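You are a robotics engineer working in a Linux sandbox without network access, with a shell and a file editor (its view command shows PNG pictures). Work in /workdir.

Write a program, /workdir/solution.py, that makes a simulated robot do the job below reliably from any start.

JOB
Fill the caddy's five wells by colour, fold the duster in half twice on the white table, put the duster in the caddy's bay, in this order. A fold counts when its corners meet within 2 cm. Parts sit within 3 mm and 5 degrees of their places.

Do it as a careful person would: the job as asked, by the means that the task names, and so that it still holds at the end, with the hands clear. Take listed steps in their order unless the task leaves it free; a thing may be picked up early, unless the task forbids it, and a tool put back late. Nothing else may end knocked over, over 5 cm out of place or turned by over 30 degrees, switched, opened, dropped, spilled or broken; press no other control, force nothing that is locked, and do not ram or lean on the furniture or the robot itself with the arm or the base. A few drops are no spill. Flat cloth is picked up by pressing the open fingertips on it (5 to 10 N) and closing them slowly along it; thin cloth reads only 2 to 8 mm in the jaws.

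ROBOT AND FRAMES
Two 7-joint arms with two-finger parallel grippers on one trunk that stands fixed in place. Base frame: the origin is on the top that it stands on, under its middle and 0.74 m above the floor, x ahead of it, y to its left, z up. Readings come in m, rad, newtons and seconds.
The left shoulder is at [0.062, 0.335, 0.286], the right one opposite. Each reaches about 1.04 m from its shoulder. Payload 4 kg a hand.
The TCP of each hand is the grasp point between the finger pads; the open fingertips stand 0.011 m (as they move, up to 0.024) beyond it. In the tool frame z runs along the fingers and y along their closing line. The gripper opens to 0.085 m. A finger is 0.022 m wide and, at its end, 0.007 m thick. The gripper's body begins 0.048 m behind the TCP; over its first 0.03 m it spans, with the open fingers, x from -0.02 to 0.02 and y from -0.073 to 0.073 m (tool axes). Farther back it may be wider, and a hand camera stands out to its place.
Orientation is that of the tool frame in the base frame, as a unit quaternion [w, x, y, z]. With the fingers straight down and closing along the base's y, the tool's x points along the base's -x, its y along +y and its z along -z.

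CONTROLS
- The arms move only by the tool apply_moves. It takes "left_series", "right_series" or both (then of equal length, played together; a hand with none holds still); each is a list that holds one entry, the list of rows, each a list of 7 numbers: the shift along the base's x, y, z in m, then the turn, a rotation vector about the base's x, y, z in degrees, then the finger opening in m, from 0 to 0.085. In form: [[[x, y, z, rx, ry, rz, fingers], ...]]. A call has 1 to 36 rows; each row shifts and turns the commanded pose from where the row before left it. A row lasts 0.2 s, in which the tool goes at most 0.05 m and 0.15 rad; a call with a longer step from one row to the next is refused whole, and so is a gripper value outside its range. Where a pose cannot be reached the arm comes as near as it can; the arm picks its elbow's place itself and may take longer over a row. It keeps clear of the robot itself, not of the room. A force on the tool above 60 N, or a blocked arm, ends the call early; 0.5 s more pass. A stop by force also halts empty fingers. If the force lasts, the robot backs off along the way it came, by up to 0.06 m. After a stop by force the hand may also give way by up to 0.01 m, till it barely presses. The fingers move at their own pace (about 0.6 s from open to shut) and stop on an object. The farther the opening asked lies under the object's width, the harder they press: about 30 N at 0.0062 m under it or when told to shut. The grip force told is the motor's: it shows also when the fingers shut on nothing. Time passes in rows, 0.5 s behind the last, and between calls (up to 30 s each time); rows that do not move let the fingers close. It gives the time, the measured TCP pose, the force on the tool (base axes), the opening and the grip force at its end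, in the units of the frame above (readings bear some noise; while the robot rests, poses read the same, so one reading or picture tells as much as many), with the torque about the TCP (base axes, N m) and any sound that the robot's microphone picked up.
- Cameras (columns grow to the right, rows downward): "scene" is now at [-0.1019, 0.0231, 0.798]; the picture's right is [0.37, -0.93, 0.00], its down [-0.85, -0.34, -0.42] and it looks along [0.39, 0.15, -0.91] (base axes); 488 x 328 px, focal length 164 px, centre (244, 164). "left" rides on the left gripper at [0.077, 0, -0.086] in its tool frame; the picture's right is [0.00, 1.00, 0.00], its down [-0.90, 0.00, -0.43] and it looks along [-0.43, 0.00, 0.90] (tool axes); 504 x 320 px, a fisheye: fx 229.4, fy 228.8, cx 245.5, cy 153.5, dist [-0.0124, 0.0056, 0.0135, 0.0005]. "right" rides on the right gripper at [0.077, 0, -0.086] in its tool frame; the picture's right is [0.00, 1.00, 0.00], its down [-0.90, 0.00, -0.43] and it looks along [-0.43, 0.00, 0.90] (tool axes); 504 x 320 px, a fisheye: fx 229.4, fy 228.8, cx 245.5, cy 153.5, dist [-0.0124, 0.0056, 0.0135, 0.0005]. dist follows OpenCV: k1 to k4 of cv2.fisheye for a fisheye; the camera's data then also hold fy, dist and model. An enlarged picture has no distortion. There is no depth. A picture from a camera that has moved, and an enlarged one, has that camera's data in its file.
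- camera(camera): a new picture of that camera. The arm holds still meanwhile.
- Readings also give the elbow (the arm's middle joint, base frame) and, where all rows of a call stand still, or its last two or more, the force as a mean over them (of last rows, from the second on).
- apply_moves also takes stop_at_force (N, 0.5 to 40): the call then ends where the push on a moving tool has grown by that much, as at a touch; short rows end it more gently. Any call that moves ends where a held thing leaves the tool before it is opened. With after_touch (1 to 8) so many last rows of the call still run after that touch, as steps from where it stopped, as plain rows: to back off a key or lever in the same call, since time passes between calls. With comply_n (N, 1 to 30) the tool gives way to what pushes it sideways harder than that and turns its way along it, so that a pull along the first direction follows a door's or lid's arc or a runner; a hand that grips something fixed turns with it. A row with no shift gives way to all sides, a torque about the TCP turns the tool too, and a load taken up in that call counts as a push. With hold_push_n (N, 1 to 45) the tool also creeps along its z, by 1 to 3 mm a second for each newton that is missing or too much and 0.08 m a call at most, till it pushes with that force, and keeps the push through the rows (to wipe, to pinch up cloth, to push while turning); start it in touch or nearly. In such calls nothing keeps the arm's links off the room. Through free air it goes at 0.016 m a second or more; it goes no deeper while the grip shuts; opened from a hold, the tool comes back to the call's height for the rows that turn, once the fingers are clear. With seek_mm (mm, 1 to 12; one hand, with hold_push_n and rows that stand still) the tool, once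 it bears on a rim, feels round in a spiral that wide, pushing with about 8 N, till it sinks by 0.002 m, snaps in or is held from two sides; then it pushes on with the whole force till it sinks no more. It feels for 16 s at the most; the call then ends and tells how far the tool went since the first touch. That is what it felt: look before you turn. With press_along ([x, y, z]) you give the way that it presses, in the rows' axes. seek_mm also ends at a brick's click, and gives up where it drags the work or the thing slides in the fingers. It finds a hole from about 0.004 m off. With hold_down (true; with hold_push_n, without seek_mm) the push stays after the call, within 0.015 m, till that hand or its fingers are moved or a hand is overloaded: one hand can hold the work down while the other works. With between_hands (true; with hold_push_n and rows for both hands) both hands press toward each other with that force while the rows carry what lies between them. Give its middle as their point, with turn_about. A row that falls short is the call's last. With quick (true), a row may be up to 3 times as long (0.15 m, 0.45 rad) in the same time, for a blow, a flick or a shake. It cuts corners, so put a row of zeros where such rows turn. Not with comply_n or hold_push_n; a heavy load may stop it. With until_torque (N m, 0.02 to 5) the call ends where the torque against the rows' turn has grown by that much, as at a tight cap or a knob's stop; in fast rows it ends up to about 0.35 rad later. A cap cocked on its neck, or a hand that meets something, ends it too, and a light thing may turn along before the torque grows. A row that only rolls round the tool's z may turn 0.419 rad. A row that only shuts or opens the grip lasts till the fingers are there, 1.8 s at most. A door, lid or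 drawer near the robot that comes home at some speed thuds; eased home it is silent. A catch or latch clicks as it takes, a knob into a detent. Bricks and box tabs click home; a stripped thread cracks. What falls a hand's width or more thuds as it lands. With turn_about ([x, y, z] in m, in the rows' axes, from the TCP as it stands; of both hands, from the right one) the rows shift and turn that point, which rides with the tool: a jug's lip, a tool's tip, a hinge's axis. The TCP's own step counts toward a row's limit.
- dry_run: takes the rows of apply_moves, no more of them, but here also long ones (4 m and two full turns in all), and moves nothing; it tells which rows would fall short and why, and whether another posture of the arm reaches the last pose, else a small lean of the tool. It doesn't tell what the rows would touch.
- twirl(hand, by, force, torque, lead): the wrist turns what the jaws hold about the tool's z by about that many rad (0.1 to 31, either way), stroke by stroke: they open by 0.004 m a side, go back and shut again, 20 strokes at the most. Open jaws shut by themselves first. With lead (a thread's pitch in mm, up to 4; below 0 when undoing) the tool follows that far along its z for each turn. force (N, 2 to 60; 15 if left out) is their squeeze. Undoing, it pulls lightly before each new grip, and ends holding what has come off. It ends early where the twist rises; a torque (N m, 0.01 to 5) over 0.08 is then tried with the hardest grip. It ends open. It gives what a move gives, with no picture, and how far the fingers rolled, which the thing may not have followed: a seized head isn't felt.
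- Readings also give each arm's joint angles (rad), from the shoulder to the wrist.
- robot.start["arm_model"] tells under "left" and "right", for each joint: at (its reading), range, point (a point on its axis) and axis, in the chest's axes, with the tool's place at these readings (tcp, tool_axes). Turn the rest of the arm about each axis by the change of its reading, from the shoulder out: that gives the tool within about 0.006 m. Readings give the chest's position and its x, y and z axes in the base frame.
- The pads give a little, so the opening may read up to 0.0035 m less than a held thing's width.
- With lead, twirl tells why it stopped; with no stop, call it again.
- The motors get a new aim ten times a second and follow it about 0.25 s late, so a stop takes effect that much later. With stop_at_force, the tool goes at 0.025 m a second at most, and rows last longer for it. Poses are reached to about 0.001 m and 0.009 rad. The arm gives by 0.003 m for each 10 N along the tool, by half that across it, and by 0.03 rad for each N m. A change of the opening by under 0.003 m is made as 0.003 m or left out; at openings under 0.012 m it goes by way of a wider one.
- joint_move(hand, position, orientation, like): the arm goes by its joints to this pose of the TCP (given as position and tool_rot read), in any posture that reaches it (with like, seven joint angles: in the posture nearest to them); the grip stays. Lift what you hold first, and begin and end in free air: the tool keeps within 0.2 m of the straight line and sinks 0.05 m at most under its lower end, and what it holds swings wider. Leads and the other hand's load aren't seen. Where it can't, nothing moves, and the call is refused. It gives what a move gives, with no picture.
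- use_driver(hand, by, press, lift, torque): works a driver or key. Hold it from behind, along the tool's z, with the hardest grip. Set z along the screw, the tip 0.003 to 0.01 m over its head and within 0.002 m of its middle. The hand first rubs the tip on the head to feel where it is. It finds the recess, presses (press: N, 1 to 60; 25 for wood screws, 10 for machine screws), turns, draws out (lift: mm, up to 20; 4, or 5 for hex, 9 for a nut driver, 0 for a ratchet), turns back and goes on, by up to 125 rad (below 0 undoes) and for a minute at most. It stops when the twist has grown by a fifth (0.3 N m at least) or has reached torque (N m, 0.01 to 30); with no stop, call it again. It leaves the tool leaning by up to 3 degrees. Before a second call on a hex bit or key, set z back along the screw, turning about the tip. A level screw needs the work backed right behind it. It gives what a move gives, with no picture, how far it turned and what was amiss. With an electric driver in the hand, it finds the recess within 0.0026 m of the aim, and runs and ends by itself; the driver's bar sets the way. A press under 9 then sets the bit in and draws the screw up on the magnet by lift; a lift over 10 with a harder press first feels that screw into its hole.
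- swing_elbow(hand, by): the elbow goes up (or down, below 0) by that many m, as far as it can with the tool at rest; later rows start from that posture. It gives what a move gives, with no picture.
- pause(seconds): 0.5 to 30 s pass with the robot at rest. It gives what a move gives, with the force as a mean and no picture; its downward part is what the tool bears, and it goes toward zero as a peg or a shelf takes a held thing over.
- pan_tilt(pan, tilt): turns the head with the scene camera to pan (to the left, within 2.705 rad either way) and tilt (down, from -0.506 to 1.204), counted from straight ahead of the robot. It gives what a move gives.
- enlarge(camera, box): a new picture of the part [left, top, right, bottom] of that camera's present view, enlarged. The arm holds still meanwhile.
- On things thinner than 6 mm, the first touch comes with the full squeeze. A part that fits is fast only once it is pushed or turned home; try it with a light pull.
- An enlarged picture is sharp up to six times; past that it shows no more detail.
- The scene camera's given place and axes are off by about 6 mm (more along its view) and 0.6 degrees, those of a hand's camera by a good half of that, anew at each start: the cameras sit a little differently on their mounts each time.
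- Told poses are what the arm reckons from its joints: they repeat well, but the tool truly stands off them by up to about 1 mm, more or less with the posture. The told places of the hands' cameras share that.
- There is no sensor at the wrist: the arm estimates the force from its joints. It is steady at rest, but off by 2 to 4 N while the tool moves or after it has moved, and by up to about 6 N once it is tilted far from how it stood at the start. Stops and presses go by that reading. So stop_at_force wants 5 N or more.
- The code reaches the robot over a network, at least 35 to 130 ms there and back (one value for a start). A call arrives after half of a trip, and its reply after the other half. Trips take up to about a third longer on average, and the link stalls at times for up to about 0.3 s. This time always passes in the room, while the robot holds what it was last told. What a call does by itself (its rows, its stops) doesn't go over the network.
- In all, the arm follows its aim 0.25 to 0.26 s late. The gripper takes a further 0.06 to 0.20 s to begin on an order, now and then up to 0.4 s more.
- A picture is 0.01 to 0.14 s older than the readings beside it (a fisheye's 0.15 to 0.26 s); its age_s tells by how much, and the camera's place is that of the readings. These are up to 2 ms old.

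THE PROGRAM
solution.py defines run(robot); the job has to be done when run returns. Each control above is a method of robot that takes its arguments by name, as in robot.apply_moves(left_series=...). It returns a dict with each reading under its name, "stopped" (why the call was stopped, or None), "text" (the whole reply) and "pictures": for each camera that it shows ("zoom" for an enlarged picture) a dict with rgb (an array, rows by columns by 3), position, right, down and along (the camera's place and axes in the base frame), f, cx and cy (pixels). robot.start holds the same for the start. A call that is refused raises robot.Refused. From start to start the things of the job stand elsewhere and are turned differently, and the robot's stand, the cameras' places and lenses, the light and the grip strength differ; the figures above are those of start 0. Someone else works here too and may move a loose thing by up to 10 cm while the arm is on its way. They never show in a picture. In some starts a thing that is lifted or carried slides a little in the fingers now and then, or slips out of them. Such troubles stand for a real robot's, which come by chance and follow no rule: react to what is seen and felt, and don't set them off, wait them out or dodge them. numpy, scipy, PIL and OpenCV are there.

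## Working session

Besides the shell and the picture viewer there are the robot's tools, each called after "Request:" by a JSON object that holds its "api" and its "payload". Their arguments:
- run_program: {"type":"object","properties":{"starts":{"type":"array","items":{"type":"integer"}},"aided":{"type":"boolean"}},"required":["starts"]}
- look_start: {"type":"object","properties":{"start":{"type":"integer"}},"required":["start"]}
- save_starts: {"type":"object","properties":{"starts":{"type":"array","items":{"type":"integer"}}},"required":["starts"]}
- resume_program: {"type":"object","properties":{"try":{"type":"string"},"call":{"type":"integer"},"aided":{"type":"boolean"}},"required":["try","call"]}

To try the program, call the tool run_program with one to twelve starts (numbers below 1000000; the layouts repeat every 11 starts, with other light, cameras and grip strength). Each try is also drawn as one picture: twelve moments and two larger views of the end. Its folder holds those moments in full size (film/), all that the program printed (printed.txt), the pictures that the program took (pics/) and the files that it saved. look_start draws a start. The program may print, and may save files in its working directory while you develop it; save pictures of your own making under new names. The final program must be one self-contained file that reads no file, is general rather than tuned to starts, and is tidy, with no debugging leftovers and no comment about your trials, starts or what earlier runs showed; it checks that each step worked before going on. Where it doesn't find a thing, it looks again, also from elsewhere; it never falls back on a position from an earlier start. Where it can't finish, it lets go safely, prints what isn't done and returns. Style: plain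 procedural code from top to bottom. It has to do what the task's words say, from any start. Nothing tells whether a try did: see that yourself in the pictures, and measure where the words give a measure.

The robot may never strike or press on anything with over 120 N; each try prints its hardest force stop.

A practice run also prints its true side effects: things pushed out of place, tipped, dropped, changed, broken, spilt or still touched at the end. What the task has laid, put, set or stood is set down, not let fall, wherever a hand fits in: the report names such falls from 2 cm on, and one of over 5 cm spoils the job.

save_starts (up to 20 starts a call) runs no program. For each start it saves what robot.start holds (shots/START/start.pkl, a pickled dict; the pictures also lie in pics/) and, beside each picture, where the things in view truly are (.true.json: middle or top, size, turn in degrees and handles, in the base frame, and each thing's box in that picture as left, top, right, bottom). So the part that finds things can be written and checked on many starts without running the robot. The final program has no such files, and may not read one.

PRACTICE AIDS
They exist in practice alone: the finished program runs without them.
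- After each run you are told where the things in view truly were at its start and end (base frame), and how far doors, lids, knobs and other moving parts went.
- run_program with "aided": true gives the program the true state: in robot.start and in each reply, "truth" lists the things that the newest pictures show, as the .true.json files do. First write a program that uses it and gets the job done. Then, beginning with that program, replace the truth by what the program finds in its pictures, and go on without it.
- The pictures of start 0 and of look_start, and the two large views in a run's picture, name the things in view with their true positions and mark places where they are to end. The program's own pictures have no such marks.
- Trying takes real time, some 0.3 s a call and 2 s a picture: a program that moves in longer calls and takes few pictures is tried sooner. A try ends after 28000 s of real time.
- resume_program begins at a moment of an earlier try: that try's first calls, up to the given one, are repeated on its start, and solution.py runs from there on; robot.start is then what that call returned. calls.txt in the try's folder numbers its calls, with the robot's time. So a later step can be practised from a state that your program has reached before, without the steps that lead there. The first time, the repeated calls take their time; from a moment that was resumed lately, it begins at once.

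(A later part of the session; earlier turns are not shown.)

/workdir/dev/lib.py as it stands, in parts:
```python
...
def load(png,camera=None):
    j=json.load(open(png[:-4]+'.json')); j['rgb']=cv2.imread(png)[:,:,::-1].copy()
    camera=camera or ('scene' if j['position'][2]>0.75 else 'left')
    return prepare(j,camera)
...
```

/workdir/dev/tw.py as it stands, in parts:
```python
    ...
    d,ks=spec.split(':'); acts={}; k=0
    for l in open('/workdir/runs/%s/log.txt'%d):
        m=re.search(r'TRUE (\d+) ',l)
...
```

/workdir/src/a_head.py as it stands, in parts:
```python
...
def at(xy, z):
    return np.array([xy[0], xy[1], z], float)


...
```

```bash
cd /workdir; grep -n -B4 "hand on the other arm\|forearm on some" runs/067*/log.txt | grep -v TRUE | cut -c1-330 | sed 's/runs\/067_//; s/\/log.txt//'; grep -n "DRY\|hard to park\|elbow" runs/067*/log.txt | cut -c1-260 | sed 's/runs\/067_//; s/\/log.txt//' | head -70
```

```text
start5-153-[297 419s] sites [([0.216, -0.092], -19, 0, False, 22), ([0.336, -0.086], 73, 90, True, 20)] 0.081 0 (-20, 0, 20)
start5-154-[302 431s] unmoved 0 6898
start5-155-[307 439s] pinched [('left', 0.0286, 0.002), ('right', 0.0276, 0.0024)]
start5-156-[311 453s] laid True [0.002, 0.0024]
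start5:157:[315 458s] STOP apply_moves stopped in row 4 (right hand): the force on the tool passed its limit at 62 N (the readings are from after the stop) (hand on the other arm); the comm
--
start6-174-[375 574s] sites [([0.199, -0.098], -67, 0, True, 23), ([0.27, -0.167], 33, 90, False, 13)] 0.065 0 (-20, 0, 20)
start6-175-[378 581s] unmoved 0 6290
start6-176-[383 589s] pinched [('left', 0.029, 0.0048), ('right', 0.0288, 0.0101)]
start6-177-[387 602s] laid True [0.0029, 0.0036]
start6:178:[391 608s] STOP apply_moves stopped in row 4 (left hand): the force on the tool passed its limit at 60 N (the readings are from after the stop) (hand on the other arm); the comma
--
start7-108-[207 284s] unmoved 0 5577
start7-109-[212 292s] pinched [('left', 0.0274, 0.002), ('right', 0.0275, 0.0084)]
start7-110-[216 306s] laid True [0.0032, 0.0032]
start7-111-[218 309s] NOTE ["left hand out of reach, approached as far as the arm can: row 1 (row 1: the arm can't take that pose from this posture; short by 0.0 m and 0.052 rad)"]
start7:112:[225 322s] STOP apply_moves stopped in row 5 (right hand): the force on the tool passed its limit at 65 N (the readings are from after the stop) (hand on the other arm); the comm
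--
start9-195-[479 765s] plan 0.0702 92.3545 [1. 0.] [0.4455 0.    ] {'left': array([-92.3545, -20.    ,   0.    ]), 'right': array([177.6455,  20.    ,   0.    ])}
start9-196-[479 765s] sites [([0.214, 0.09], 86, 90, False, 1), ([0.348, 0.084], -169, 0, True, -14)] 0.105 0 (-20, 0, 20)
start9-197-[484 779s] unmoved 0 1646
start9-198-[489 788s] pinched [('right', 0.0279, 0.0029), ('left', 0.0273, 0.0048)]
start9:199:[490 794s] STOP apply_moves stopped in row 23 (left hand): the arm was blocked (forearm on something outside); the commanded pose is now the measured one
start0:15:[31 43s] elbow left [0.1322 0.1828 0.6736] [0.2332, 0.2201, 0.6531]
start1:15:[31 43s] elbow left [0.1436 0.1635 0.6634] [0.24, 0.1979, 0.6421]
start1:144:[281 427s] elbow left [0.1085 0.1591 0.6676] [0.172, 0.173, 0.66]
start1:171:[382 624s] elbow left [0.2308 0.2291 0.6572] [0.1991, 0.1701, 0.6501]
start1:188:[443 750s] elbow left [0.2172 0.169  0.6417] [0.171, 0.1161, 0.6309]
start10:15:[32 41s] elbow right [ 0.1035 -0.1961  0.6825] [0.167, -0.2129, 0.6752]
start10:100:[178 232s] elbow right [ 0.141  -0.533   0.6457] [0.2471, -0.4959, 0.624]
start10:130:[270 415s] elbow right [ 0.1852 -0.2623  0.682 ] [0.223, -0.3219, 0.674]
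start10:138:[293 458s] elbow right [ 0.1852 -0.2623  0.682 ] [0.221, -0.318, 0.6751]
start10:161:[365 608s] elbow right [ 0.1852 -0.2623  0.682 ] [0.2239, -0.3241, 0.673]
start10:177:[410 708s] elbow right [ 0.1852 -0.2623  0.682 ] [0.222, -0.3199, 0.6739]
start11:15:[31 44s] elbow left [0.1402 0.1733 0.6684] [0.2321, 0.2081, 0.6499]
start11:111:[207 281s] elbow left [0.1315 0.2312 0.6889] [0.2111, 0.277, 0.6749]
start11:126:[257 384s] elbow left [0.1101 0.258  0.6977] [0.1688, 0.2909, 0.6909]
start11:140:[304 477s] elbow left [0.2027 0.1305 0.6281] [0.262, 0.1651, 0.616]
start11:144:[331 527s] elbow right [ 0.1029 -0.2575  0.6984] [0.1581, -0.289, 0.6932]
start11:187:[492 882s] elbow left [0.1821 0.2502 0.6809] [0.139, 0.177, 0.6699]
start2:20:[31 46s] elbow right [ 0.0914 -0.1823  0.6788] [0.1902, -0.1941, 0.6618]
start3:15:[31 43s] elbow left [0.1172 0.145  0.6596] [0.2192, 0.163, 0.6379]
start3:123:[250 344s] elbow left [0.0572 0.2646 0.7017] [0.1711, 0.2431, 0.6828]
start3:194:[464 730s] elbow right [ 0.0781 -0.291   0.7046] [0.1611, -0.3191, 0.6941]
start3:210:[511 824s] elbow right [ 0.1379 -0.2925  0.6979] [0.1761, -0.3611, 0.689]
start3:227:[570 942s] hard to park right [   0.14     -0.081     0.1722 -160.      -20.      -20.        0.03  ]
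start3:236:[597 1011s] elbow left [0.24   0.0897 0.5809] [0.3221, 0.1439, 0.5571]
start3:237:[598 1012s] elbow right [ 0.0931 -0.267   0.7008] [0.2003, -0.3041, 0.6821]
start4:15:[31 41s] elbow left [0.1257 0.1881 0.6767] [0.237, 0.222, 0.652]
start4:137:[286 450s] elbow right [ 0.1362 -0.2951  0.6984] [0.1661, -0.3499, 0.6928]
start4:145:[311 500s] elbow right [ 0.0883 -0.2672  0.7011] [0.1811, -0.297, 0.687]
start4:154:[332 541s] hard to park left [  0.274    0.0846   0.367  -84.5703   0.2389   0.0924   0.022 ]
start4:165:[366 614s] elbow left [0.0659 0.1662 0.6736] [0.2261, 0.1489, 0.6269]
start4:236:[582 1050s] elbow left [0.2119 0.2348 0.6668] [0.2481, 0.2858, 0.6601]
start4:237:[583 1051s] elbow right [ 0.2253 -0.2116  0.6544] [0.192, -0.1558, 0.646]
start5:15:[31 42s] elbow left [0.1399 0.1438 0.6549] [0.239, 0.1709, 0.6318]
start5:139:[263 356s] elbow left [0.127  0.3006 0.7005] [0.2069, 0.4322, 0.6672]
start5:148:[289 404s] elbow left [0.1338 0.1432 0.6558] [0.4239, 0.156, 0.406]
start5:149:[290 408s] elbow right [ 0.2376 -0.2347  0.6556] [0.201, -0.152, 0.6401]
start5:159:[322 470s] elbow left [0.1382 0.1999 0.6786] [0.2639, 0.251, 0.645]
start5:160:[323 472s] elbow right [ 0.0775 -0.2828  0.7039] [0.2091, -0.3129, 0.6791]
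start5:168:[352 532s] elbow left [0.0896 0.2574 0.6995] [0.1511, 0.2779, 0.693]
start5:169:[353 534s] elbow right [ 0.064  -0.2668  0.7021] [0.188, -0.2609, 0.6812]
start5:174:[359 541s] DRY right hand would fall short: row 17, 18 (row 17: joint 1 at its end (1 is at the shoulder); short by 0.014 m and 0.035 rad; another posture of the arm reaches the last pose)
start5:175:[362 546s] DRY right hand would fall short: row 17, 18 (row 17: joint 1 at its end (1 is at the shoulder); short by 0.014 m and 0.035 rad; another posture of the arm reaches the last pose)
start5:176:[363 546s] DRY right hand would fall short: row 17, 18 (row 17: joint 1 at its end (1 is at the shoulder); short by 0.014 m and 0.035 rad; another posture of the arm reaches the last pose)
start5:181:[372 555s] DRY right hand would fall short: row 19, 20 (row 19: joint 1 at its end (1 is at the shoulder); short by 0.009 m and 0.017 rad; another posture of the arm reaches the last pose)
start5:182:[375 560s] DRY right hand would fall short: row 19, 20 (row 19: joint 1 at its end (1 is at the shoulder); short by 0.009 m and 0.017 rad; another posture of the arm reaches the last pose)
start5:183:[376 560s] DRY right hand would fall short: row 19, 20 (row 19: joint 1 at its end (1 is at the shoulder); short by 0.009 m and 0.017 rad; another posture of the arm reaches the last pose)
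start5:188:[385 569s] DRY right hand would fall short: row 23, 24, 25, 26, 27, 28, 29, 30, 31, 32 (row 23: joint 6, 7 at its end (1 is at the shoulder); short by 0.021 m and 0.122 rad; another posture of the arm reaches the la
start5:189:[388 577s] DRY right hand would fall short: row 23, 24, 25, 26, 27, 28, 29, 30, 31, 32 (row 23: joint 6, 7 at its end (1 is at the shoulder); short by 0.021 m and 0.122 rad; another posture of the arm reaches the la
start5:190:[389 577s] DRY right hand would fall short: row 23, 24, 25, 26, 27, 28, 29, 30, 31, 32 (row 23: joint 6, 7 at its end (1 is at the shoulder); short by 0.021 m and 0.122 rad; another posture of the arm reaches the la
start5:196:[398 589s] DRY right hand would fall short: row 17, 18 (row 17: joint 1 at its end (1 is at the shoulder); short by 0.015 m and 0.017 rad; another posture of the arm reaches the last pose)
start5:197:[399 589s] DRY right hand would fall short: row 17, 18 (row 17: joint 1 at its end (1 is at the shoulder); short by 0.015 m and 0.017 rad; another posture of the arm reaches the last pose)
start5:198:[402 595s] DRY right hand would fall short: row 17, 18 (row 17: joint 1 at its end (1 is at the shoulder); short by 0.015 m and 0.017 rad; another posture of the arm reaches the last pose)
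start5:203:[411 603s] DRY right hand would fall short: row 17, 18 (row 17: joint 1 at its end (1 is at the shoulder); short by 0.008 m and 0.017 rad; another posture of the arm reaches the last pose)
start5:204:[412 603s] DRY right hand would fall short: row 17, 18 (row 17: joint 1 at its end (1 is at the shoulder); short by 0.008 m and 0.017 rad; another posture of the arm reaches the last pose)
start5:205:[415 608s] DRY right hand would fall short: row 17, 18 (row 17: joint 1 at its end (1 is at the shoulder); short by 0.008 m and 0.017 rad; another posture of the arm reaches the last pose)
start5:216:[446 675s] elbow right [ 0.2194 -0.2094  0.6565] [0.342, -0.335, 0.5979]
start5:223:[467 712s] elbow left [0.1085 0.159  0.6675] [0.1721, 0.1699, 0.6592]
start5:224:[468 714s] elbow right [ 0.1603 -0.2449  0.6859] [0.427, -0.3969, 0.481]
start5:229:[476 725s] DRY right hand would fall short: row 24, 25, 26, 27, 28 (row 24: joint 1, 7 at its end (1 is at the shoulder); short by 0.011 m and 0.052 rad; another posture of the arm reaches the last pose)
start5:230:[479 731s] DRY right hand would fall short: row 24, 25, 26, 27, 28 (row 24: joint 1, 7 at its end (1 is at the shoulder); short by 0.011 m and 0.052 rad; another posture of the arm reaches the last pose)
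start5:231:[480 731s] DRY right hand would fall short: row 24, 25, 26, 27, 28 (row 24: joint 1, 7 at its end (1 is at the shoulder); short by 0.011 m and 0.052 rad; another posture of the arm reaches the last pose)
start5:241:[501 767s] elbow right [ 0.09   -0.2827  0.7032] [0.2561, -0.335, 0.6581]
start5:244:[510 788s] elbow left [0.137  0.2677 0.6951] [0.1851, 0.323, 0.688]
start5:263:[560 892s] elbow left [0.0993 0.2548 0.6983] [0.266, 0.309, 0.6521]
start5:264:[561 894s] elbow right [ 0.1207 -0.272   0.6985] [0.4179, -0.405, 0.495]
start5:269:[567 905s] DRY right hand would fall short: row 24, 25 (row 24: joint 1 at its end (1 is at the shoulder); short by 0.028 m and 0.105 rad; another posture of the arm reaches the last pose)
start5:270:[568 905s] DRY right hand would fall short: row 24, 25 (row 24: joint 1 at its end (1 is at the shoulder); short by 0.028 m and 0.105 rad; another posture of the arm reaches the last pose)
start5:271:[571 912s] DRY right hand would fall short: row 24, 25 (row 24: joint 1 at its end (1 is at the shoulder); short by 0.028 m and 0.105 rad; another posture of the arm reaches the last pose)
start5:276:[580 922s] DRY right hand would fall short: row 23, 24, 25, 26, 27 (row 23: joint 6, 7 at its end (1 is at the shoulder); short by 0.014 m and 0.07 rad; another posture of the arm reaches the last pose)
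start5:277:[583 929s] DRY right hand would fall short: row 23, 24, 25, 26, 27 (row 23: joint 6, 7 at its end (1 is at the shoulder); short by 0.014 m and 0.07 rad; another posture of the arm reaches the last pose)
```

```bash
cd /workdir; cat > /tmp/j.py <<'E'
import pickle,glob,sys,numpy as np,re
np.set_printoptions(precision=2,suppress=True,linewidth=200)
for s in sys.argv[1:]:
    print(s)
    for f in sorted(glob.glob(f'runs/{s}/at*.pkl'),key=lambda f:int(re.search(r'at(\d+)\.pkl',f)[1])):
        d=pickle.load(open(f,'rb')); n=d['now']
        print(f[-9:],np.array(n['left_joint angles']),np.array(n['right_joint angles']))
E
python3 /tmp/j.py 067_start5 067_start7 067_start8 067_start3; python3 - <<'E'
import pickle,glob
d=pickle.load(open(glob.glob('/workdir/shots/*/start.pkl')[0],'rb'))
for k,v in d['arm_model']['left'].items(): print(k,v)
for k,v in d['arm_model']['right'].items(): print(k,v)
E
```

```text
067_start5
at223.pkl [-0.87 -0.16  0.11  1.78  0.07  1.35 -0.34] [-0.09 -0.24  0.69  1.8   0.24  1.39 -0.56]
at245.pkl [-0.87 -0.16  0.11  1.78  0.07  1.35 -0.34] [ 0.41 -0.42  0.91  1.8   0.46  1.49 -0.85]
at268.pkl [-1.38 -0.15 -0.31  1.77 -0.01  1.35 -0.24] [ 0.41 -0.42  0.91  1.8   0.46  1.49 -0.85]
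at297.pkl [-0.62 -0.17  0.3   1.79  0.12  1.36 -0.4 ] [ 0.25 -0.33  0.87  1.8   0.37  1.43 -0.72]
at330.pkl [-0.43 -0.21  0.44  1.82  0.15  1.32 -0.48] [-2.14  0.74 -2.21  1.76 -2.38 -1.8   1.83]
at358.pkl [-0.21 -0.23  0.62  1.8   0.2   1.37 -0.51] [-0.45 -0.19  0.44  1.8  -2.99 -1.36  2.7 ]
at371.pkl [-0.22 -0.22  0.61  1.8   0.2   1.37 -0.5 ] [-0.45 -0.19  0.44  1.8  -2.99 -1.36  2.7 ]
at384.pkl [-0.23 -0.22  0.6   1.79  0.2   1.37 -0.5 ] [-0.45 -0.19  0.44  1.8  -2.99 -1.36  2.7 ]
at397.pkl [-0.22 -0.22  0.6   1.8   0.2   1.37 -0.5 ] [-0.45 -0.19  0.44  1.8  -2.99 -1.36  2.7 ]
at410.pkl [-0.2  -0.23  0.62  1.8   0.21  1.37 -0.52] [-0.45 -0.19  0.44  1.8  -2.99 -1.36  2.7 ]
at423.pkl [-0.2  -0.23  0.62  1.8   0.21  1.37 -0.51] [-0.45 -0.19  0.44  1.8  -2.99 -1.36  2.7 ]
at451.pkl [-0.44 -0.19  0.44  1.81  0.15  1.35 -0.44] [-0.77 -0.16  0.19  1.79 -3.06 -1.35  2.78]
at475.pkl [-0.17 -0.2   0.65  1.8   0.22  1.37 -0.52] [ 0.81 -0.68  0.89  1.81 -2.46 -1.71  1.93]
at488.pkl [-0.21 -0.19  0.62  1.8   0.2   1.36 -0.5 ] [ 0.81 -0.68  0.89  1.81 -2.46 -1.7   1.93]
at515.pkl [-0.59 -0.17  0.32  1.78  0.13  1.35 -0.43] [ 0.94 -0.76  0.85  1.8  -2.4  -1.81  1.81]
at537.pkl [-0.9  -0.16  0.09  1.78  0.07  1.35 -0.34] [ 0.94 -0.76  0.85  1.8  -2.4  -1.81  1.81]
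at566.pkl [-0.3  -0.21  0.55  1.79  0.18  1.37 -0.48] [ 0.93 -0.76  0.84  1.82 -2.4  -1.81  1.8 ]
at579.pkl [-0.3  -0.21  0.54  1.79  0.19  1.37 -0.5 ] [ 0.93 -0.76  0.84  1.82 -2.4  -1.81  1.8 ]
at592.pkl [-0.27 -0.21  0.56  1.8   0.2   1.37 -0.5 ] [ 0.93 -0.76  0.84  1.82 -2.4  -1.81  1.8 ]
at605.pkl [-0.28 -0.21  0.56  1.8   0.19  1.37 -0.49] [ 0.93 -0.76  0.84  1.82 -2.4  -1.81  1.8 ]
at617.pkl [-0.26 -0.22  0.57  1.8   0.19  1.37 -0.5 ] [ 0.93 -0.76  0.84  1.82 -2.4  -1.81  1.8 ]
at633.pkl [-0.3  -0.21  0.54  1.8   0.19  1.37 -0.49] [ 0.93 -0.76  0.84  1.82 -2.4  -1.81  1.8 ]
at660.pkl [-0.05 -0.26  0.71  1.8   0.26  1.4  -0.58] [ 0.91 -0.73  0.87  1.8  -2.42 -1.79  1.84]
067_start7
at180.pkl [-0.81 -0.16  0.15  1.78  0.08  1.36 -0.36] [-0.15 -0.23  0.64  1.8   0.23  1.38 -0.55]
at202.pkl [-0.97 -0.15  0.03  1.78  0.06  1.35 -0.31] [-0.15 -0.23  0.64  1.8   0.23  1.38 -0.55]
at234.pkl [-0.53 -0.18  0.35  1.78  0.16  1.38 -0.46] [ 0.   -0.26  0.74  1.81  0.28  1.38 -0.6 ]
at256.pkl [-0.53 -0.18  0.35  1.78  0.16  1.38 -0.46] [ 0.36 -0.39  0.9   1.8   0.43  1.47 -0.8 ]
at284.pkl [-0.76 -0.17  0.2   1.8   0.1   1.34 -0.37] [ 0.89 -0.72  0.86  1.8   0.72  1.78 -1.28]
at313.pkl [-0.16 -0.23  0.64  1.8   0.22  1.38 -0.53] [ 0.49 -0.46  0.93  1.81  0.49  1.51 -0.9 ]
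at344.pkl [-0.67 -0.17  0.27  1.79  0.11  1.36 -0.39] [ 1.47  0.2   2.68  1.79 -0.07  1.36 -0.09]
at371.pkl [ 0.48 -0.46  0.92  1.8   0.49  1.51 -0.9 ] [ 1.48  0.2   2.71  1.81 -0.08  1.34 -0.07]
at393.pkl [-0.41 -0.19  0.46  1.8   0.16  1.36 -0.47] [ 1.48  0.2   2.7   1.81 -0.07  1.34 -0.07]
at415.pkl [-0.39 -0.2   0.47  1.79  0.17  1.37 -0.46] [ 0.88  0.36  2.36  1.82 -0.29  1.4   0.21]
at447.pkl [-0.48 -0.19  0.41  1.79  0.15  1.36 -0.43] [ 0.25 -0.34  0.84  1.8   0.38  1.45 -0.75]
at469.pkl [-0.51 -0.17  0.39  1.79  0.14  1.36 -0.43] [ 0.25 -0.34  0.84  1.8   0.38  1.45 -0.75]
at491.pkl [-0.51 -0.17  0.39  1.79  0.14  1.36 -0.43] [-0.25 -0.2   0.59  1.8   0.21  1.37 -0.5 ]
at513.pkl [-0.07 -0.25  0.71  1.8   0.26  1.39 -0.57] [-0.25 -0.2   0.59  1.8   0.2   1.37 -0.5 ]
at535.pkl [-0.07 -0.25  0.7   1.8   0.26  1.38 -0.57] [-0.5  -0.18  0.41  1.8   0.14  1.35 -0.42]
at557.pkl [-0.53 -0.18  0.38  1.8   0.13  1.35 -0.42] [-0.5  -0.18  0.41  1.8   0.14  1.35 -0.43]
at579.pkl [-0.67 -0.17  0.27  1.8   0.11  1.35 -0.39] [-0.5  -0.18  0.41  1.8   0.14  1.35 -0.43]
067_start8
at204.pkl [-0.27 -0.21  0.55  1.8   0.2   1.37 -0.51] [-0.79 -0.16  0.16  1.78  0.09  1.36 -0.36]
at226.pkl [-0.82 -0.17  0.15  1.8   0.09  1.33 -0.35] [-0.79 -0.16  0.16  1.78  0.09  1.36 -0.36]
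at245.pkl [-0.82 -0.16  0.15  1.8   0.09  1.33 -0.35] [-0.26 -0.22  0.56  1.8   0.2   1.37 -0.5 ]
at267.pkl [-0.81 -0.16  0.15  1.8   0.09  1.33 -0.35] [-0.33 -0.2   0.53  1.81  0.18  1.35 -0.47]
at290.pkl [-0.73 -0.16  0.21  1.78  0.1   1.36 -0.38] [-0.33 -0.2   0.53  1.81  0.18  1.35 -0.47]
at313.pkl [-0.61 -0.18  0.31  1.79  0.13  1.36 -0.41] [-0.33 -0.2   0.53  1.81  0.18  1.35 -0.47]
at340.pkl [-0.71 -0.18  0.23  1.81  0.11  1.33 -0.38] [ 0.12 -0.29  0.79  1.8   0.32  1.41 -0.67]
at357.pkl [-0.6  -0.18  0.32  1.79  0.12  1.36 -0.4 ] [ 0.12 -0.29  0.79  1.8   0.32  1.41 -0.67]
at379.pkl [-0.6  -0.17  0.32  1.79  0.12  1.36 -0.41] [ 0.11 -0.29  0.8   1.8   0.31  1.41 -0.66]
at401.pkl [-0.6  -0.17  0.32  1.79  0.12  1.36 -0.41] [ 0.11 -0.29  0.8   1.8   0.31  1.41 -0.66]
at423.pkl [-0.8  -0.16  0.16  1.79  0.08  1.35 -0.36] [ 0.11 -0.29  0.8   1.8   0.31  1.41 -0.65]
at445.pkl [-0.8  -0.16  0.16  1.79  0.09  1.35 -0.36] [ 0.04 -0.27  0.76  1.8   0.29  1.4  -0.63]
at474.pkl [-0.58 -0.17  0.34  1.8   0.13  1.34 -0.41] [ 0.06 -0.29  0.79  1.81  0.29  1.38 -0.62]
at506.pkl [-1.07 -0.15 -0.06  1.78  0.04  1.35 -0.3 ] [-1.07 -0.15 -0.06  1.78  0.04  1.35 -0.29]
at533.pkl [-0.7  -0.18  0.23  1.81  0.11  1.36 -0.4 ] [-0.45 -0.21  0.46  1.81  0.13  1.37 -0.38]
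at555.pkl [-0.7  -0.18  0.22  1.81  0.12  1.36 -0.41] [-0.67 -0.17  0.27  1.79  0.11  1.35 -0.39]
at578.pkl [-0.7  -0.18  0.22  1.81  0.12  1.36 -0.41] [-0.47 -0.19  0.43  1.8   0.14  1.35 -0.43]
067_start3
at208.pkl [-0.85 -0.16  0.12  1.78  0.08  1.36 -0.36] [-0.1  -0.24  0.67  1.8   0.25  1.38 -0.57]
at230.pkl [-0.84 -0.16  0.12  1.78  0.08  1.36 -0.36] [-0.03 -0.26  0.73  1.81  0.26  1.38 -0.58]
at255.pkl [-0.21 -0.22  0.62  1.81  0.21  1.36 -0.52] [ 0.36 -0.38  0.9   1.81  0.42  1.46 -0.81]
at277.pkl [-0.14 -0.22  0.67  1.79  0.23  1.39 -0.54] [ 0.36 -0.38  0.9   1.81  0.42  1.46 -0.81]
at299.pkl [-0.14 -0.22  0.66  1.79  0.23  1.38 -0.54] [-0.19 -0.22  0.62  1.8   0.21  1.38 -0.52]
at317.pkl [-0.12 -0.24  0.67  1.81  0.24  1.37 -0.55] [-0.19 -0.22  0.62  1.8   0.21  1.38 -0.52]
at339.pkl [-0.12 -0.24  0.67  1.81  0.24  1.37 -0.55] [-0.36 -0.2   0.5   1.8   0.18  1.36 -0.49]
at357.pkl [-0.11 -0.24  0.69  1.81  0.24  1.37 -0.55] [-0.36 -0.2   0.5   1.8   0.18  1.36 -0.48]
at375.pkl [-0.08 -0.24  0.7   1.81  0.24  1.38 -0.56] [-0.36 -0.2   0.5   1.8   0.18  1.36 -0.48]
at397.pkl [-0.04 -0.24  0.73  1.8   0.26  1.39 -0.58] [-0.36 -0.2   0.5   1.8   0.18  1.36 -0.48]
at419.pkl [-0.04 -0.24  0.73  1.8   0.26  1.39 -0.58] [-0.52 -0.18  0.37  1.79  0.14  1.36 -0.44]
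at443.pkl [-0.18 -0.21  0.64  1.8   0.21  1.37 -0.53] [-0.83 -0.15  0.14  1.79  0.09  1.34 -0.35]
at471.pkl [-0.16 -0.23  0.64  1.8   0.22  1.37 -0.53] [-0.87 -0.16  0.1   1.8   0.07  1.34 -0.34]
at493.pkl [ 0.26 -0.34  0.88  1.8   0.38  1.44 -0.74] [-0.87 -0.16  0.1   1.8   0.07  1.34 -0.34]
at516.pkl [ 0.26 -0.34  0.87  1.8   0.38  1.44 -0.74] [-0.75 -0.16  0.2   1.78  0.09  1.36 -0.37]
at543.pkl [ 0.01 -0.26  0.76  1.81  0.28  1.38 -0.61] [ 0.3  -0.36  0.89  1.8   0.39  1.45 -0.76]
at574.pkl [-0.71 -0.17  0.23  1.79  0.1   1.35 -0.38] [-1.05 -0.15 -0.04  1.78  0.04  1.36 -0.32]
at605.pkl [-0.2  -0.22  0.62  1.8   0.21  1.37 -0.53] [-0.51 -0.17  0.4   1.79  0.13  1.36 -0.42]
at [0.51313, 0.56077, 1.21894, 1.57882, -0.53407, 1.37829, -2.38045]
range [[-3.05433, 3.05433], [-2.19911, 2.19911], [-3.05433, 3.05433], [0.03491, 2.53073], [-3.05433, 3.05433], [-2.04204, 2.04204], [-3.05433, 3.05433]]
point [[0.06, 0.33, -0.1283], [0.0626, 0.3347, 0.0], [0.1632, 0.2853, 0.1782], [0.2641, 0.226, 0.3532], [0.4157, 0.3626, 0.3104], [0.4911, 0.4342, 0.2903], [0.4915, 0.4341, 0.1228]]
axis [[0.0, 0.0, -1.0], [0.4909, 0.8712, 0.0], [0.4633, -0.2611, 0.8469], [-0.5234, 0.6905, 0.4992], [0.7114, 0.6767, -0.19], [-0.6893, 0.7245, -0.0006], [0.0014, 0.0005, -1.0]]
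slides [False, False, False, False, False, False, False]
tcp [0.4917, 0.4342, -0.0192]
tool_axes [[-1.0, 0.0006, -0.0014], [0.0006, 1.0, 0.0005], [0.0014, 0.0005, -1.0]]
at [0.77405, 0.38258, -0.01536, 1.57097, 0.00559, 1.18927, 2.35061]
range [[-3.05433, 3.05433], [-2.19911, 2.19911], [-3.05433, 3.05433], [0.03491, 2.53073], [-3.05433, 3.05433], [-2.04204, 2.04204], [-3.05433, 3.05433]]
point [[0.06, -0.33, -0.1283], [0.0638, -0.3338, 0.0], [0.1244, -0.2835, 0.1952], [0.176, -0.2241, 0.3904], [0.3075, -0.0822, 0.3126], [0.3765, -0.0122, 0.273], [0.3762, -0.0122, 0.1056]]
axis [[0.0, 0.0, 1.0], [-0.699, 0.7151, 0.0], [-0.267, -0.2609, -0.9277], [-0.7091, 0.705, 0.0058], [-0.6525, -0.6594, 0.3735], [-0.7106, 0.7036, 0.0005], [0.0012, 0.0005, 1.0]]
slides [False, False, False, False, False, False, False]
tcp [0.376, -0.0122, -0.0365]
tool_axes [[-1.0, 0.0007, 0.0012], [0.0007, 1.0, -0.0005], [-0.0012, -0.0005, -1.0]]
```

```bash
cd /workdir; python3 - <<'E'
import pickle,numpy as np
np.set_printoptions(precision=3,suppress=True,linewidth=200)
d=pickle.load(open('runs/067_start2/end.pkl','rb')); n=d['now']
for k in ('right_joint angles','right_elbow','right_position'): print(k,n[k])
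print(d['aim'])
E
ls runs/067_start2 runs/067_start2/film; tail -12 runs/067_start2/calls.txt | cut -c1-200
```

```text
right_joint angles [0.229, 1.464, -1.19, 1.393, 0.045, 1.267, 1.869]
right_elbow [0.469, -0.2441, 0.3361]
right_position [0.181, 0.1179, 0.1396]
{'left': array([  0.21 ,   0.59 ,   0.38 ,  75.   , -10.   ,   0.   ,   0.085]), 'right': array([  0.181,   0.118,   0.14 , 170.317, -72.155,  -2.889,   0.   ])}
runs/067_start2:
calls.txt
end.pkl
film
film.png
log.txt
pics
printed.txt
solution.py
truth.jsonl

runs/067_start2/film:
00_0s.png
01_18s.png
02_25s.png
03_36s.png
04_54s.png
05_66s.png
06_78s.png
07_91s.png
08_103s.png
09_120s.png
10_138s.png
11_149s.png
93 122.5 s apply_moves
94 127.1 s apply_moves
95 128.1 s pause
96 129.5 s apply_moves
97 130.6 s pause
98 132.3 s apply_moves
99 132.4 s dry_run
100 138.4 s apply_moves
101 145.7 s apply_moves
102 145.8 s dry_run
103 147.9 s apply_moves
104 148.9 s pause
```

```bash
cd /workdir; cat runs/067_start2/printed.txt | head -20; cat src/e_find.py | sed -n 1,140p
```

```text
Not done: there is no clear way for the glue stick
# ---------------------------------------------------------------- finding the parts and their wells

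# A part's shape is a stack of sections (top, lower radius, upper radius, paint), in mm. A label
# covers only one side of its section. grip is the height at which the part is taken.
PLAIN, LABEL, PAINTED = 0, 1, 2
PARTS = (
    dict(name="glue stick", colour="purple", radius=0.0125, height=0.092, grip=0.054,
         shape=((33, 12.2, 12.2, PAINTED), (54, 12.2, 12.2, LABEL), (62, 12.2, 12.2, PAINTED), (92, 12.5, 12.5, PLAIN))),
    dict(name="oil bottle", colour="yellow", radius=0.014, height=0.088, grip=0.047,
         shape=((25, 13.8, 13.8, PAINTED), (47, 13.8, 13.8, LABEL), (54, 14, 14, PAINTED), (59, 14, 10, PAINTED),
                (69, 7, 7, PLAIN), (88, 2.7, 2.7, PLAIN))),
    dict(name="nozzle tube", colour="green", radius=0.011, height=0.062, grip=0.049,
         shape=((27, 10.4, 10.4, PAINTED), (44, 10.4, 10.4, LABEL), (47, 10.4, 10.4, PAINTED), (61.5, 11, 11, PAINTED))),
    dict(name="paste bottle", colour="red", radius=0.012, height=0.070, grip=0.047,
         shape=((25, 12, 12, PAINTED), (47, 12, 12, LABEL), (53, 12, 12, PAINTED), (56, 12, 10, PAINTED), (70, 9, 9, PLAIN))),
    dict(name="grease pot", colour="blue", radius=0.0185, height=0.050, grip=0.046,
         shape=((15, 17.8, 17.8, PAINTED), (31, 17.8, 17.8, LABEL), (49.5, 18.5, 18.5, PAINTED))),
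)
WELL_TOP, WELL_FLOOR = 0.022, 0.004
BAY = np.array([0.206, 0.2])
CIRCLE = toward(np.arange(0, 360, 10)).T


def rim_likeness(pic, part, places):
    """For a square of places, how much the picture looks like the rim of the part's well round each."""
    bright = colour_map(pic, part["colour"]) * pic["hsv"][..., 2]
    bright = bright / (np.percentile(bright[bright > 0.03], 90) if (bright > 0.03).any() else 1.0)
    cell = places[1, 0, 0] - places[0, 0, 0]
    size = int(0.028 / cell)
    distance = np.hypot(*np.mgrid[-size:size + 1, -size:size + 1]) * cell
    rings = [np.exp(-((distance - part["radius"] - 0.003 - off) / max(cell, 0.0008)) ** 2) for off in (0, -0.0032, 0.0032)]
    kernel = sum(weight * ring / ring.sum() for ring, weight in zip(rings, (1, -0.5, -0.5)))
    return cv2.filter2D(from_above(pic, bright, places, WELL_TOP), -1, kernel)


def find_well(pic, part, middle, reach):
    """Middle of the rim of the part's well near middle, and how clearly it shows."""
    for half, cell in ((reach, 0.001 if reach < 0.2 else 0.002), (0.003, 0.00025)):
        places = square(middle, half + 0.028, cell)
        near = np.abs(places - middle).max(2) <= half
        likeness = np.where(near, rim_likeness(pic, part, places), -1)
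        middle = places.reshape(-1, 2)[np.argmax(likeness)]
    return middle, likeness.max()


def refind_wells(pic):
    """Finds the row of wells again, shifted and turned as a whole; tells whether it showed."""
    middle = np.mean(list(S["wells"].values()), axis=0)
    places = square(middle, 0.24, 0.002)
    maps = {part["colour"]: np.clip(rim_likeness(pic, part, places), 0, 0.4) for part in PARTS}
    best = (0.0, None)
    for turn in np.arange(-30, 30.1, 1.0):
        arms = {colour: turned(xy - middle, turn) for colour, xy in S["wells"].items()}
        total = sum(ndimage.shift(maps[colour], -arm / 0.002, order=1) for colour, arm in arms.items())
        if total.max() > best[0]:
            best = total.max(), {colour: places.reshape(-1, 2)[np.argmax(total)] + arm for colour, arm in arms.items()}
    trace("refind", best)
    if best[0] > 0.5:
        S["wells"] = best[1]
    return best[0] > 0.5


def find_row(pic, middle, reach):
    """The five wells, if the picture shows them in a row."""
    found = {part["colour"]: find_well(pic, part, middle, reach) for part in PARTS}
    places = np.array([xy for xy, _ in found.values()])
    spread = np.linalg.svd(places - places.mean(0), compute_uv=False)
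    if min(score for _, score in found.values()) > 0.12 and spread[0] < 0.2 and spread[1] < 0.012:
        return {colour: xy for colour, (xy, _) in found.items()}
    return None


def locate_caddy():
    """Finds the wells and picks the arm that works at them."""
    for places in ([None], [(0.15, 0.55), (0.35, 0.55), (0.0, 0.62), (0.25, 0.7)]):
        for place, hand in itertools.product(places, HANDS):
            s = np.array([1, 1 if hand == "left" else -1])
            if place is None or view(hand, at(place * s, 0), 0.48, 5, (0, 40, -40)):
                wells = find_row(look(hand), np.array([0.17, 0.55]) * s, 0.32)
                if wells:
                    S["near"], S["wells"] = hand, wells
                    return
    raise Stuck("the caddy's wells were not found")


def calibrate_on_wells():
    """Looks at the wells from three sides, which gives their places and the hand camera's mount."""
    hand = S["near"]
    middle = at(np.mean(list(S["wells"].values()), axis=0), WELL_TOP)
    sightings = []
    for distance, slant, turns in ((0.3, 10, (-75, -55, -35)), (0.3, 10, (75, 55, 35)), (0.24, 40, (10, 30, -10))):
        if any(view(hand, middle, distance + farther, slant, turns) for farther in (0.0, 0.08, 0.16)):
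            pic = look(hand, [around(xy, 0.035, 0, WELL_TOP) for xy in S["wells"].values()])
            for part in PARTS:
                xy, score = find_well(pic, part, S["wells"][part["colour"]], 0.13)
                if score > 0.25:
                    sightings.append((pic, project(pic, at(xy, WELL_TOP)), part["colour"], WELL_TOP, None))
    S["wells"].update(calibrate(hand, sightings))


def outlines(pic, part, foot, axis):
    """The part's sections as the picture would show them, (outline, paint), the farthest first."""
    across = unit(np.cross(axis, [1, 0, 0] if abs(axis[0]) < 0.8 else [0, 1, 0]))
    rim = CIRCLE @ [across, np.cross(axis, across)]
    shape = np.array(part["shape"], float)
    tops = shape[:, 0] / 1000
    levels = np.column_stack([np.append(0.0005, tops[:-1]), tops])
    points = foot + levels[..., None, None] * axis + shape[:, 1:3, None, None] / 1000 * rim
    pixels = np.clip(project(pic, points), -2000, 2000).reshape(len(shape), -1, 2).astype(np.float32)
    eye = (pic["pose"][0] - foot) @ axis
    order = np.argsort(-np.abs(np.clip(eye, levels[:, 0], levels[:, 1]) - eye))
    return [(cv2.convexHull(pixels[k])[:, 0], int(shape[k, 3])) for k in order]


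def overlap(pic, part, foot, axis):
    """How well the part, at foot and along axis, matches its colour in the picture (0 to 1)."""
    sections = outlines(pic, part, foot, axis)
    pixels = np.vstack([outline for outline, paint in sections if paint != PLAIN])
    margin = 3 + 0.12 * np.ptp(pixels, axis=0).max()
    low = np.clip(pixels.min(0) - margin, 0, None).astype(int)
    high = np.minimum(pixels.max(0) + margin, pic["rgb"].shape[1::-1]).astype(int)
    if (high - low).min() < 3:
        return 0.0
    fine = 6 if (high - low).max() < 50 else 3 if (high - low).max() < 150 else 1
    model = np.zeros((*((high - low)[::-1] * fine), 3), np.uint8)
    for outline, paint in sections:
        corners = np.round(((outline - low + 0.5) * fine - 0.5) * 16).astype(np.int32)
        cv2.fillConvexPoly(model, corners, (255 * (paint == PAINTED), 255 * (paint == LABEL), 0), 8, 4)
    model = cv2.resize(model, tuple(int(n) for n in high - low), interpolation=cv2.INTER_AREA) / np.float32(255)
    seen = colour_map(pic, part["colour"])[low[1]:high[1], low[0]:high[0]]
    painted, allowed = model[..., 0], model[..., 0] + model[..., 1]
    wrong = np.maximum(painted - seen, 0).sum() + np.maximum(seen - allowed, 0).sum()
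    right = np.minimum(painted, seen).sum()
    return right / (right + wrong + 1.0)


def middle_of(part):
    """Height of the middle of the part's coloured body."""
    return max(top for top, _, _, paint in part["shape"] if paint == PAINTED) / 2000
```

View /workdir/runs/067_start2/film.png

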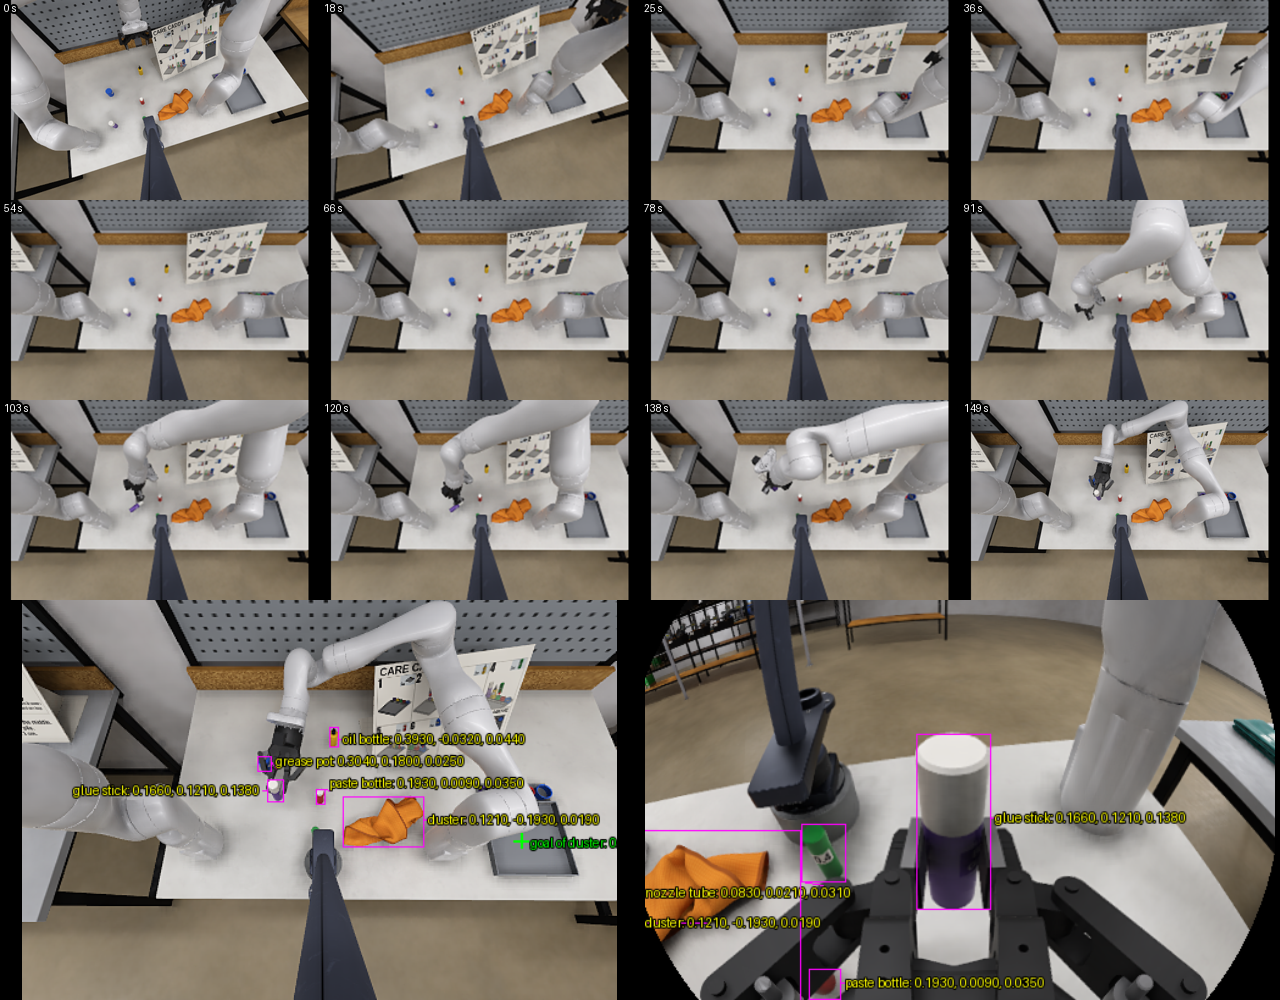

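```bash
cd /workdir; python3 dev/tw.py 6 065_start2:14-15,35-36 065_start8:15-16 065_start0:10-11 065_start4:47-48 065_start6:23-24 065_start7:12-13 067_start1:10-11 067_start11:9-10 && for x in "065_start2 14 15" "065_start2 35 36" "065_start8 15 16" "065_start0 10 11" "065_start4 47 48" "065_start6 23 24" "065_start7 12 13" "067_start1 10 11" "067_start11 9 10"; do set -- $x; echo == $1; sed -n "/TRUE $2 /,/TRUE $3 /p" runs/$1/log.txt | cut -c1-200; done
```

```text
== 065_start2
[645 1093s] TRUE 14 seen [[412, 254, 1], [417, -59, 1], [415, -62, 8], [406, 249, 8]] 0.5 dist [8, 10, 308, 311, 313, 316]
[645 1093s] neat 1 [0.3107 0.1516 0.315  0.1543] 0.5086
[645 1093s] plan 0.2433 -30.3068 [0.5   0.866] [0.2912 0.0628] {'right': array([181.1044,  10.    ,   0.    ]), 'left': array([1.1044, 7.    , 0.    ])}
[650 1106s] unmoved 0 7168
[654 1114s] pinched [('right', np.float64(0.0264), 0.0032)]
[657 1119s] plan 0.1763 0.0 [ 0. -1.] [ 0.405 -0.025] {'right': array([181.1044,  10.    ,   0.    ])}
[661 1135s] laid True [0.0032]
[667 1148s] TRUE 15 seen [[472, 123, 1], [474, 120, 7], [444, 57, 2], [500, 136, 1]] 0.21 dist [7, 31, 31, 70, 72, 97]
== 065_start2
[1034 1981s] TRUE 35 seen [[451, -49, 8], [353, 236, 20], [349, 248, 1], [425, -37, 1]] 0.5 dist [23, 29, 283, 295, 302, 314]
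[1034 1981s] neat 1 [0.3152 0.1498 0.3134 0.1526] 0.4952
[1034 1981s] plan 0.2234 -32.7605 [-0.2588 -0.9659] [0.2812 0.05  ] {'left': array([-162.2732,   10.    ,    0.    ]), 'right': array([17.7268,  7.    ,  0.    ])}
[1038 1995s] unmoved 0 7114
[1042 2007s] pinched [('left', np.float64(0.027), 0.004)]
[1045 2012s] plan 0.1742 0.0 [0. 1.] [0.405 0.325] {'left': array([-162.2732,   10.    ,    0.    ])}
[1049 2027s] laid True [0.0036]
[1055 2041s] TRUE 36 seen [[437, 183, 6], [440, 253, 1], [434, 190, 4], [427, 210, 3]] 0.2 dist [8, 21, 29, 45, 63, 70]
== 065_start8
[561 1003s] TRUE 15 seen [[370, -164, 11], [443, 142, 1], [447, 149, 2], [364, -129, 22]] 0.52 dist [8, 37, 283, 291, 315, 322]
[561 1003s] neat 1 [0.3151 0.15   0.3241 0.1559] 0.5137
[561 1003s] plan 0.0336 11.4637 [0. 1.] [0.405  0.0725] {'right': array([167.303,  10.   ,   0.   ]), 'left': array([-12.697,   7.   ,   0.   ])}
[565 1012s] unmoved 0 7267
[569 1024s] pinched [('right', np.float64(0.0265), 0.004)]
[572 1029s] plan 0.0842 0.0 [ 0. -1.] [ 0.405 -0.115] {'right': array([167.303,  10.   ,   0.   ])}
[576 1044s] laid True [0.0036]
[582 1056s] TRUE 16 seen [[422, -63, 1], [422, 37, 10], [430, 32, 8], [454, -50, 1]] 0.23 dist [10, 35, 86, 93, 96, 100]
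== 065_start0
[539 837s] TRUE 10 seen [[368, 134, 9], [364, 134, 1], [294, -169, 1], [300, -163, 15]] 0.51 dist [9, 16, 304, 305, 311, 312]
[539 837s] neat 1 [0.3078 0.1533 0.3122 0.1528] 0.5
[539 837s] plan 0.0728 -1.9352 [0.2588 0.9659] [0.3038 0.07  ] {'right': array([167.7442,  10.    ,   0.    ]), 'left': array([-12.2558,   7.    ,   0.    ])}
[543 846s] unmoved 0 6687
[547 854s] pinched [('right', np.float64(0.0269), 0.0036)]
[553 876s] clamp 0.006 0.0036
[558 887s] laid True [0.0036, 0.0048]
[560 891s] NOTE ['right hand out of reach, approached as far as the arm can: row 4 (row 4: joint 6 at its end (1 is at the shoulder); short by 0.014 m and 0.0 rad)']
[572 915s] TRUE 11 seen [[346, -81, 1], [338, -91, 1], [339, -92, 2], [343, -84, 19]] 0.27 dist [2, 13, 13, 18, 19, 20]
== 065_start4
[1001 1940s] TRUE 47 seen [[411, -147, 6], [402, -131, 24], [364, 165, 8], [363, 164, 1]] 0.5 dist [7, 26, 298, 299, 315, 316]
[1001 1940s] neat 1 [0.3099 0.15   0.3111 0.1469] 0.5028
[1001 1940s] plan 0.031 -9.7957 [ 0. -1.] [ 0.315  -0.0725] {'left': array([-172.0682,   10.    ,    0.    ]), 'right': array([7.9318, 7.    , 0.    ])}
[1005 1948s] unmoved 0 6910
[1009 1956s] pinched [('left', np.float64(0.0273), 0.0048)]
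[1015 1970s] clamp 0.0104 0.0044
[1020 1982s] laid True [0.004, 0.01]
[1034 2009s] TRUE 48 seen [[341, 108, 1], [373, 32, 4], [374, 83, 1], [330, 112, 1]] 0.28 dist [12, 41, 51, 53, 83, 91]
== 065_start6
[692 1232s] TRUE 23 seen [[380, 166, 1], [340, -140, 1], [342, -137, 4], [381, 147, 15]] 0.49 dist [5, 24, 287, 290, 305, 309]
[692 1232s] neat 1 [0.3147 0.1529 0.2992 0.1479] 0.4856
[692 1232s] plan 0.0773 25.3494 [ 0.2588 -0.9659] [ 0.2888 -0.07  ] {'left': array([-186.4053,   10.    ,    0.    ]), 'right': array([-6.4053,  7.    ,  0.    ])}
[696 1242s] unmoved 0 6188
[700 1249s] pinched [('left', np.float64(0.0275), 0.0043)]
[706 1262s] clamp 0.0024 0.0036
[709 1276s] clamp 0.0048 0.0036
[714 1287s] laid True [0.0036, 0.0043]
[716 1290s] NOTE ['left hand out of reach, approached as far as the arm can: row 3 (row 3: joint 6 at its end (1 is at the shoulder); short by 0.004 m and 0.0 rad)']
[723 1303s] REFUSED joint_move it found no way there; nothing moved
[729 1316s] TRUE 24 seen [[262, 120, 1], [330, 78, 10], [336, 73, 1], [311, 78, 16]] 0.3 dist [12, 20, 30, 66, 80, 88]
== 065_start7
[606 944s] TRUE 12 seen [[327, -153, 6], [353, 158, 5], [351, 170, 1], [308, -128, 3]] 0.51 dist [13, 32, 290, 301, 312, 324]
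[606 944s] neat 1 [0.3102 0.1544 0.3215 0.1436] 0.5054
[606 944s] plan 0.0697 21.0579 [ 0.2588 -0.9659] [ 0.2888 -0.07  ] {'left': array([-185.5559,   10.    ,    0.    ]), 'right': array([-5.5559,  7.    ,  0.    ])}
[610 954s] unmoved 0 6818
[614 961s] pinched [('left', np.float64(0.0267), 0.0036)]
[620 984s] clamp 0.0112 0.0036
[625 995s] laid True [0.0036, 0.0112]
[627 998s] NOTE ['left hand out of reach, approached as far as the arm can: row 4 (row 4: joint 6 at its end (1 is at the shoulder); short by 0.013 m and 0.0 rad)']
[639 1024s] TRUE 13 seen [[323, 84, 3], [310, 90, 6], [243, 110, 1], [243, 84, 1]] 0.29 dist [15, 26, 67, 70, 80, 84]
== 067_start1
[410 675s] TRUE 10 seen [[383, -148, 16], [382, 145, 24], [386, 160, 2], [382, -155, 1]] 0.51 dist [17, 27, 293, 301, 308, 315]
[410 675s] neat 1 [0.3102 0.1539 0.312  0.1484] 0.5021
[410 675s] round 1 0.5021 ['flat', 'flat']
[410 675s] plan 0.0301 2.0604 [0. 1.] [0.318  0.0725] {'right': array([179.9897,  10.    ,   0.    ]), 'left': array([-0.0103,  7.    ,  0.    ])}
[413 683s] unmoved 0 6964
[417 691s] pinched [('right', 0.0269, 0.0032)]
[424 704s] clamp 0.0 0.0032
[427 709s] clamp 0.0 0.0032
[430 723s] clamp 0.0038 0.0032
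[435 734s] laid True [0.0032, 0.0013]
[443 750s] elbow left [0.2172 0.169  0.6417] [0.171, 0.1161, 0.6309]
[450 765s] TRUE 11 seen [[331, -105, 21], [357, -79, 1], [342, -108, 4], [260, -128, 1]] 0.31 dist [20, 33, 42, 77, 84, 109]
== 067_start11
[380 617s] TRUE 9 seen [[379, -175, 13], [347, 125, 20], [344, 128, 1], [372, -181, 1]] 0.51 dist [15, 19, 302, 305, 308, 310]
[380 617s] neat 1 [0.314  0.1508 0.3145 0.1502] 0.504
[380 617s] round 1 0.504 ['flat', 'flat']
[380 617s] plan 0.073 -21.2971 [0.26 0.97] [0.2888 0.07  ] {'right': array([184.9917,  10.    ,   0.    ]), 'left': array([4.9917, 7.    , 0.    ])}
[383 626s] unmoved 0 6607
[387 634s] pinched [('right', 0.0268, 0.0031)]
[394 663s] pinched [('left', 0.0255, 0.0025)]
[410 693s] TRUE 10 seen [[364, -138, 13], [331, 108, 21], [335, 116, 1], [354, -150, 1]] 0.42 dist [20, 22, 248, 256, 260, 267]
```

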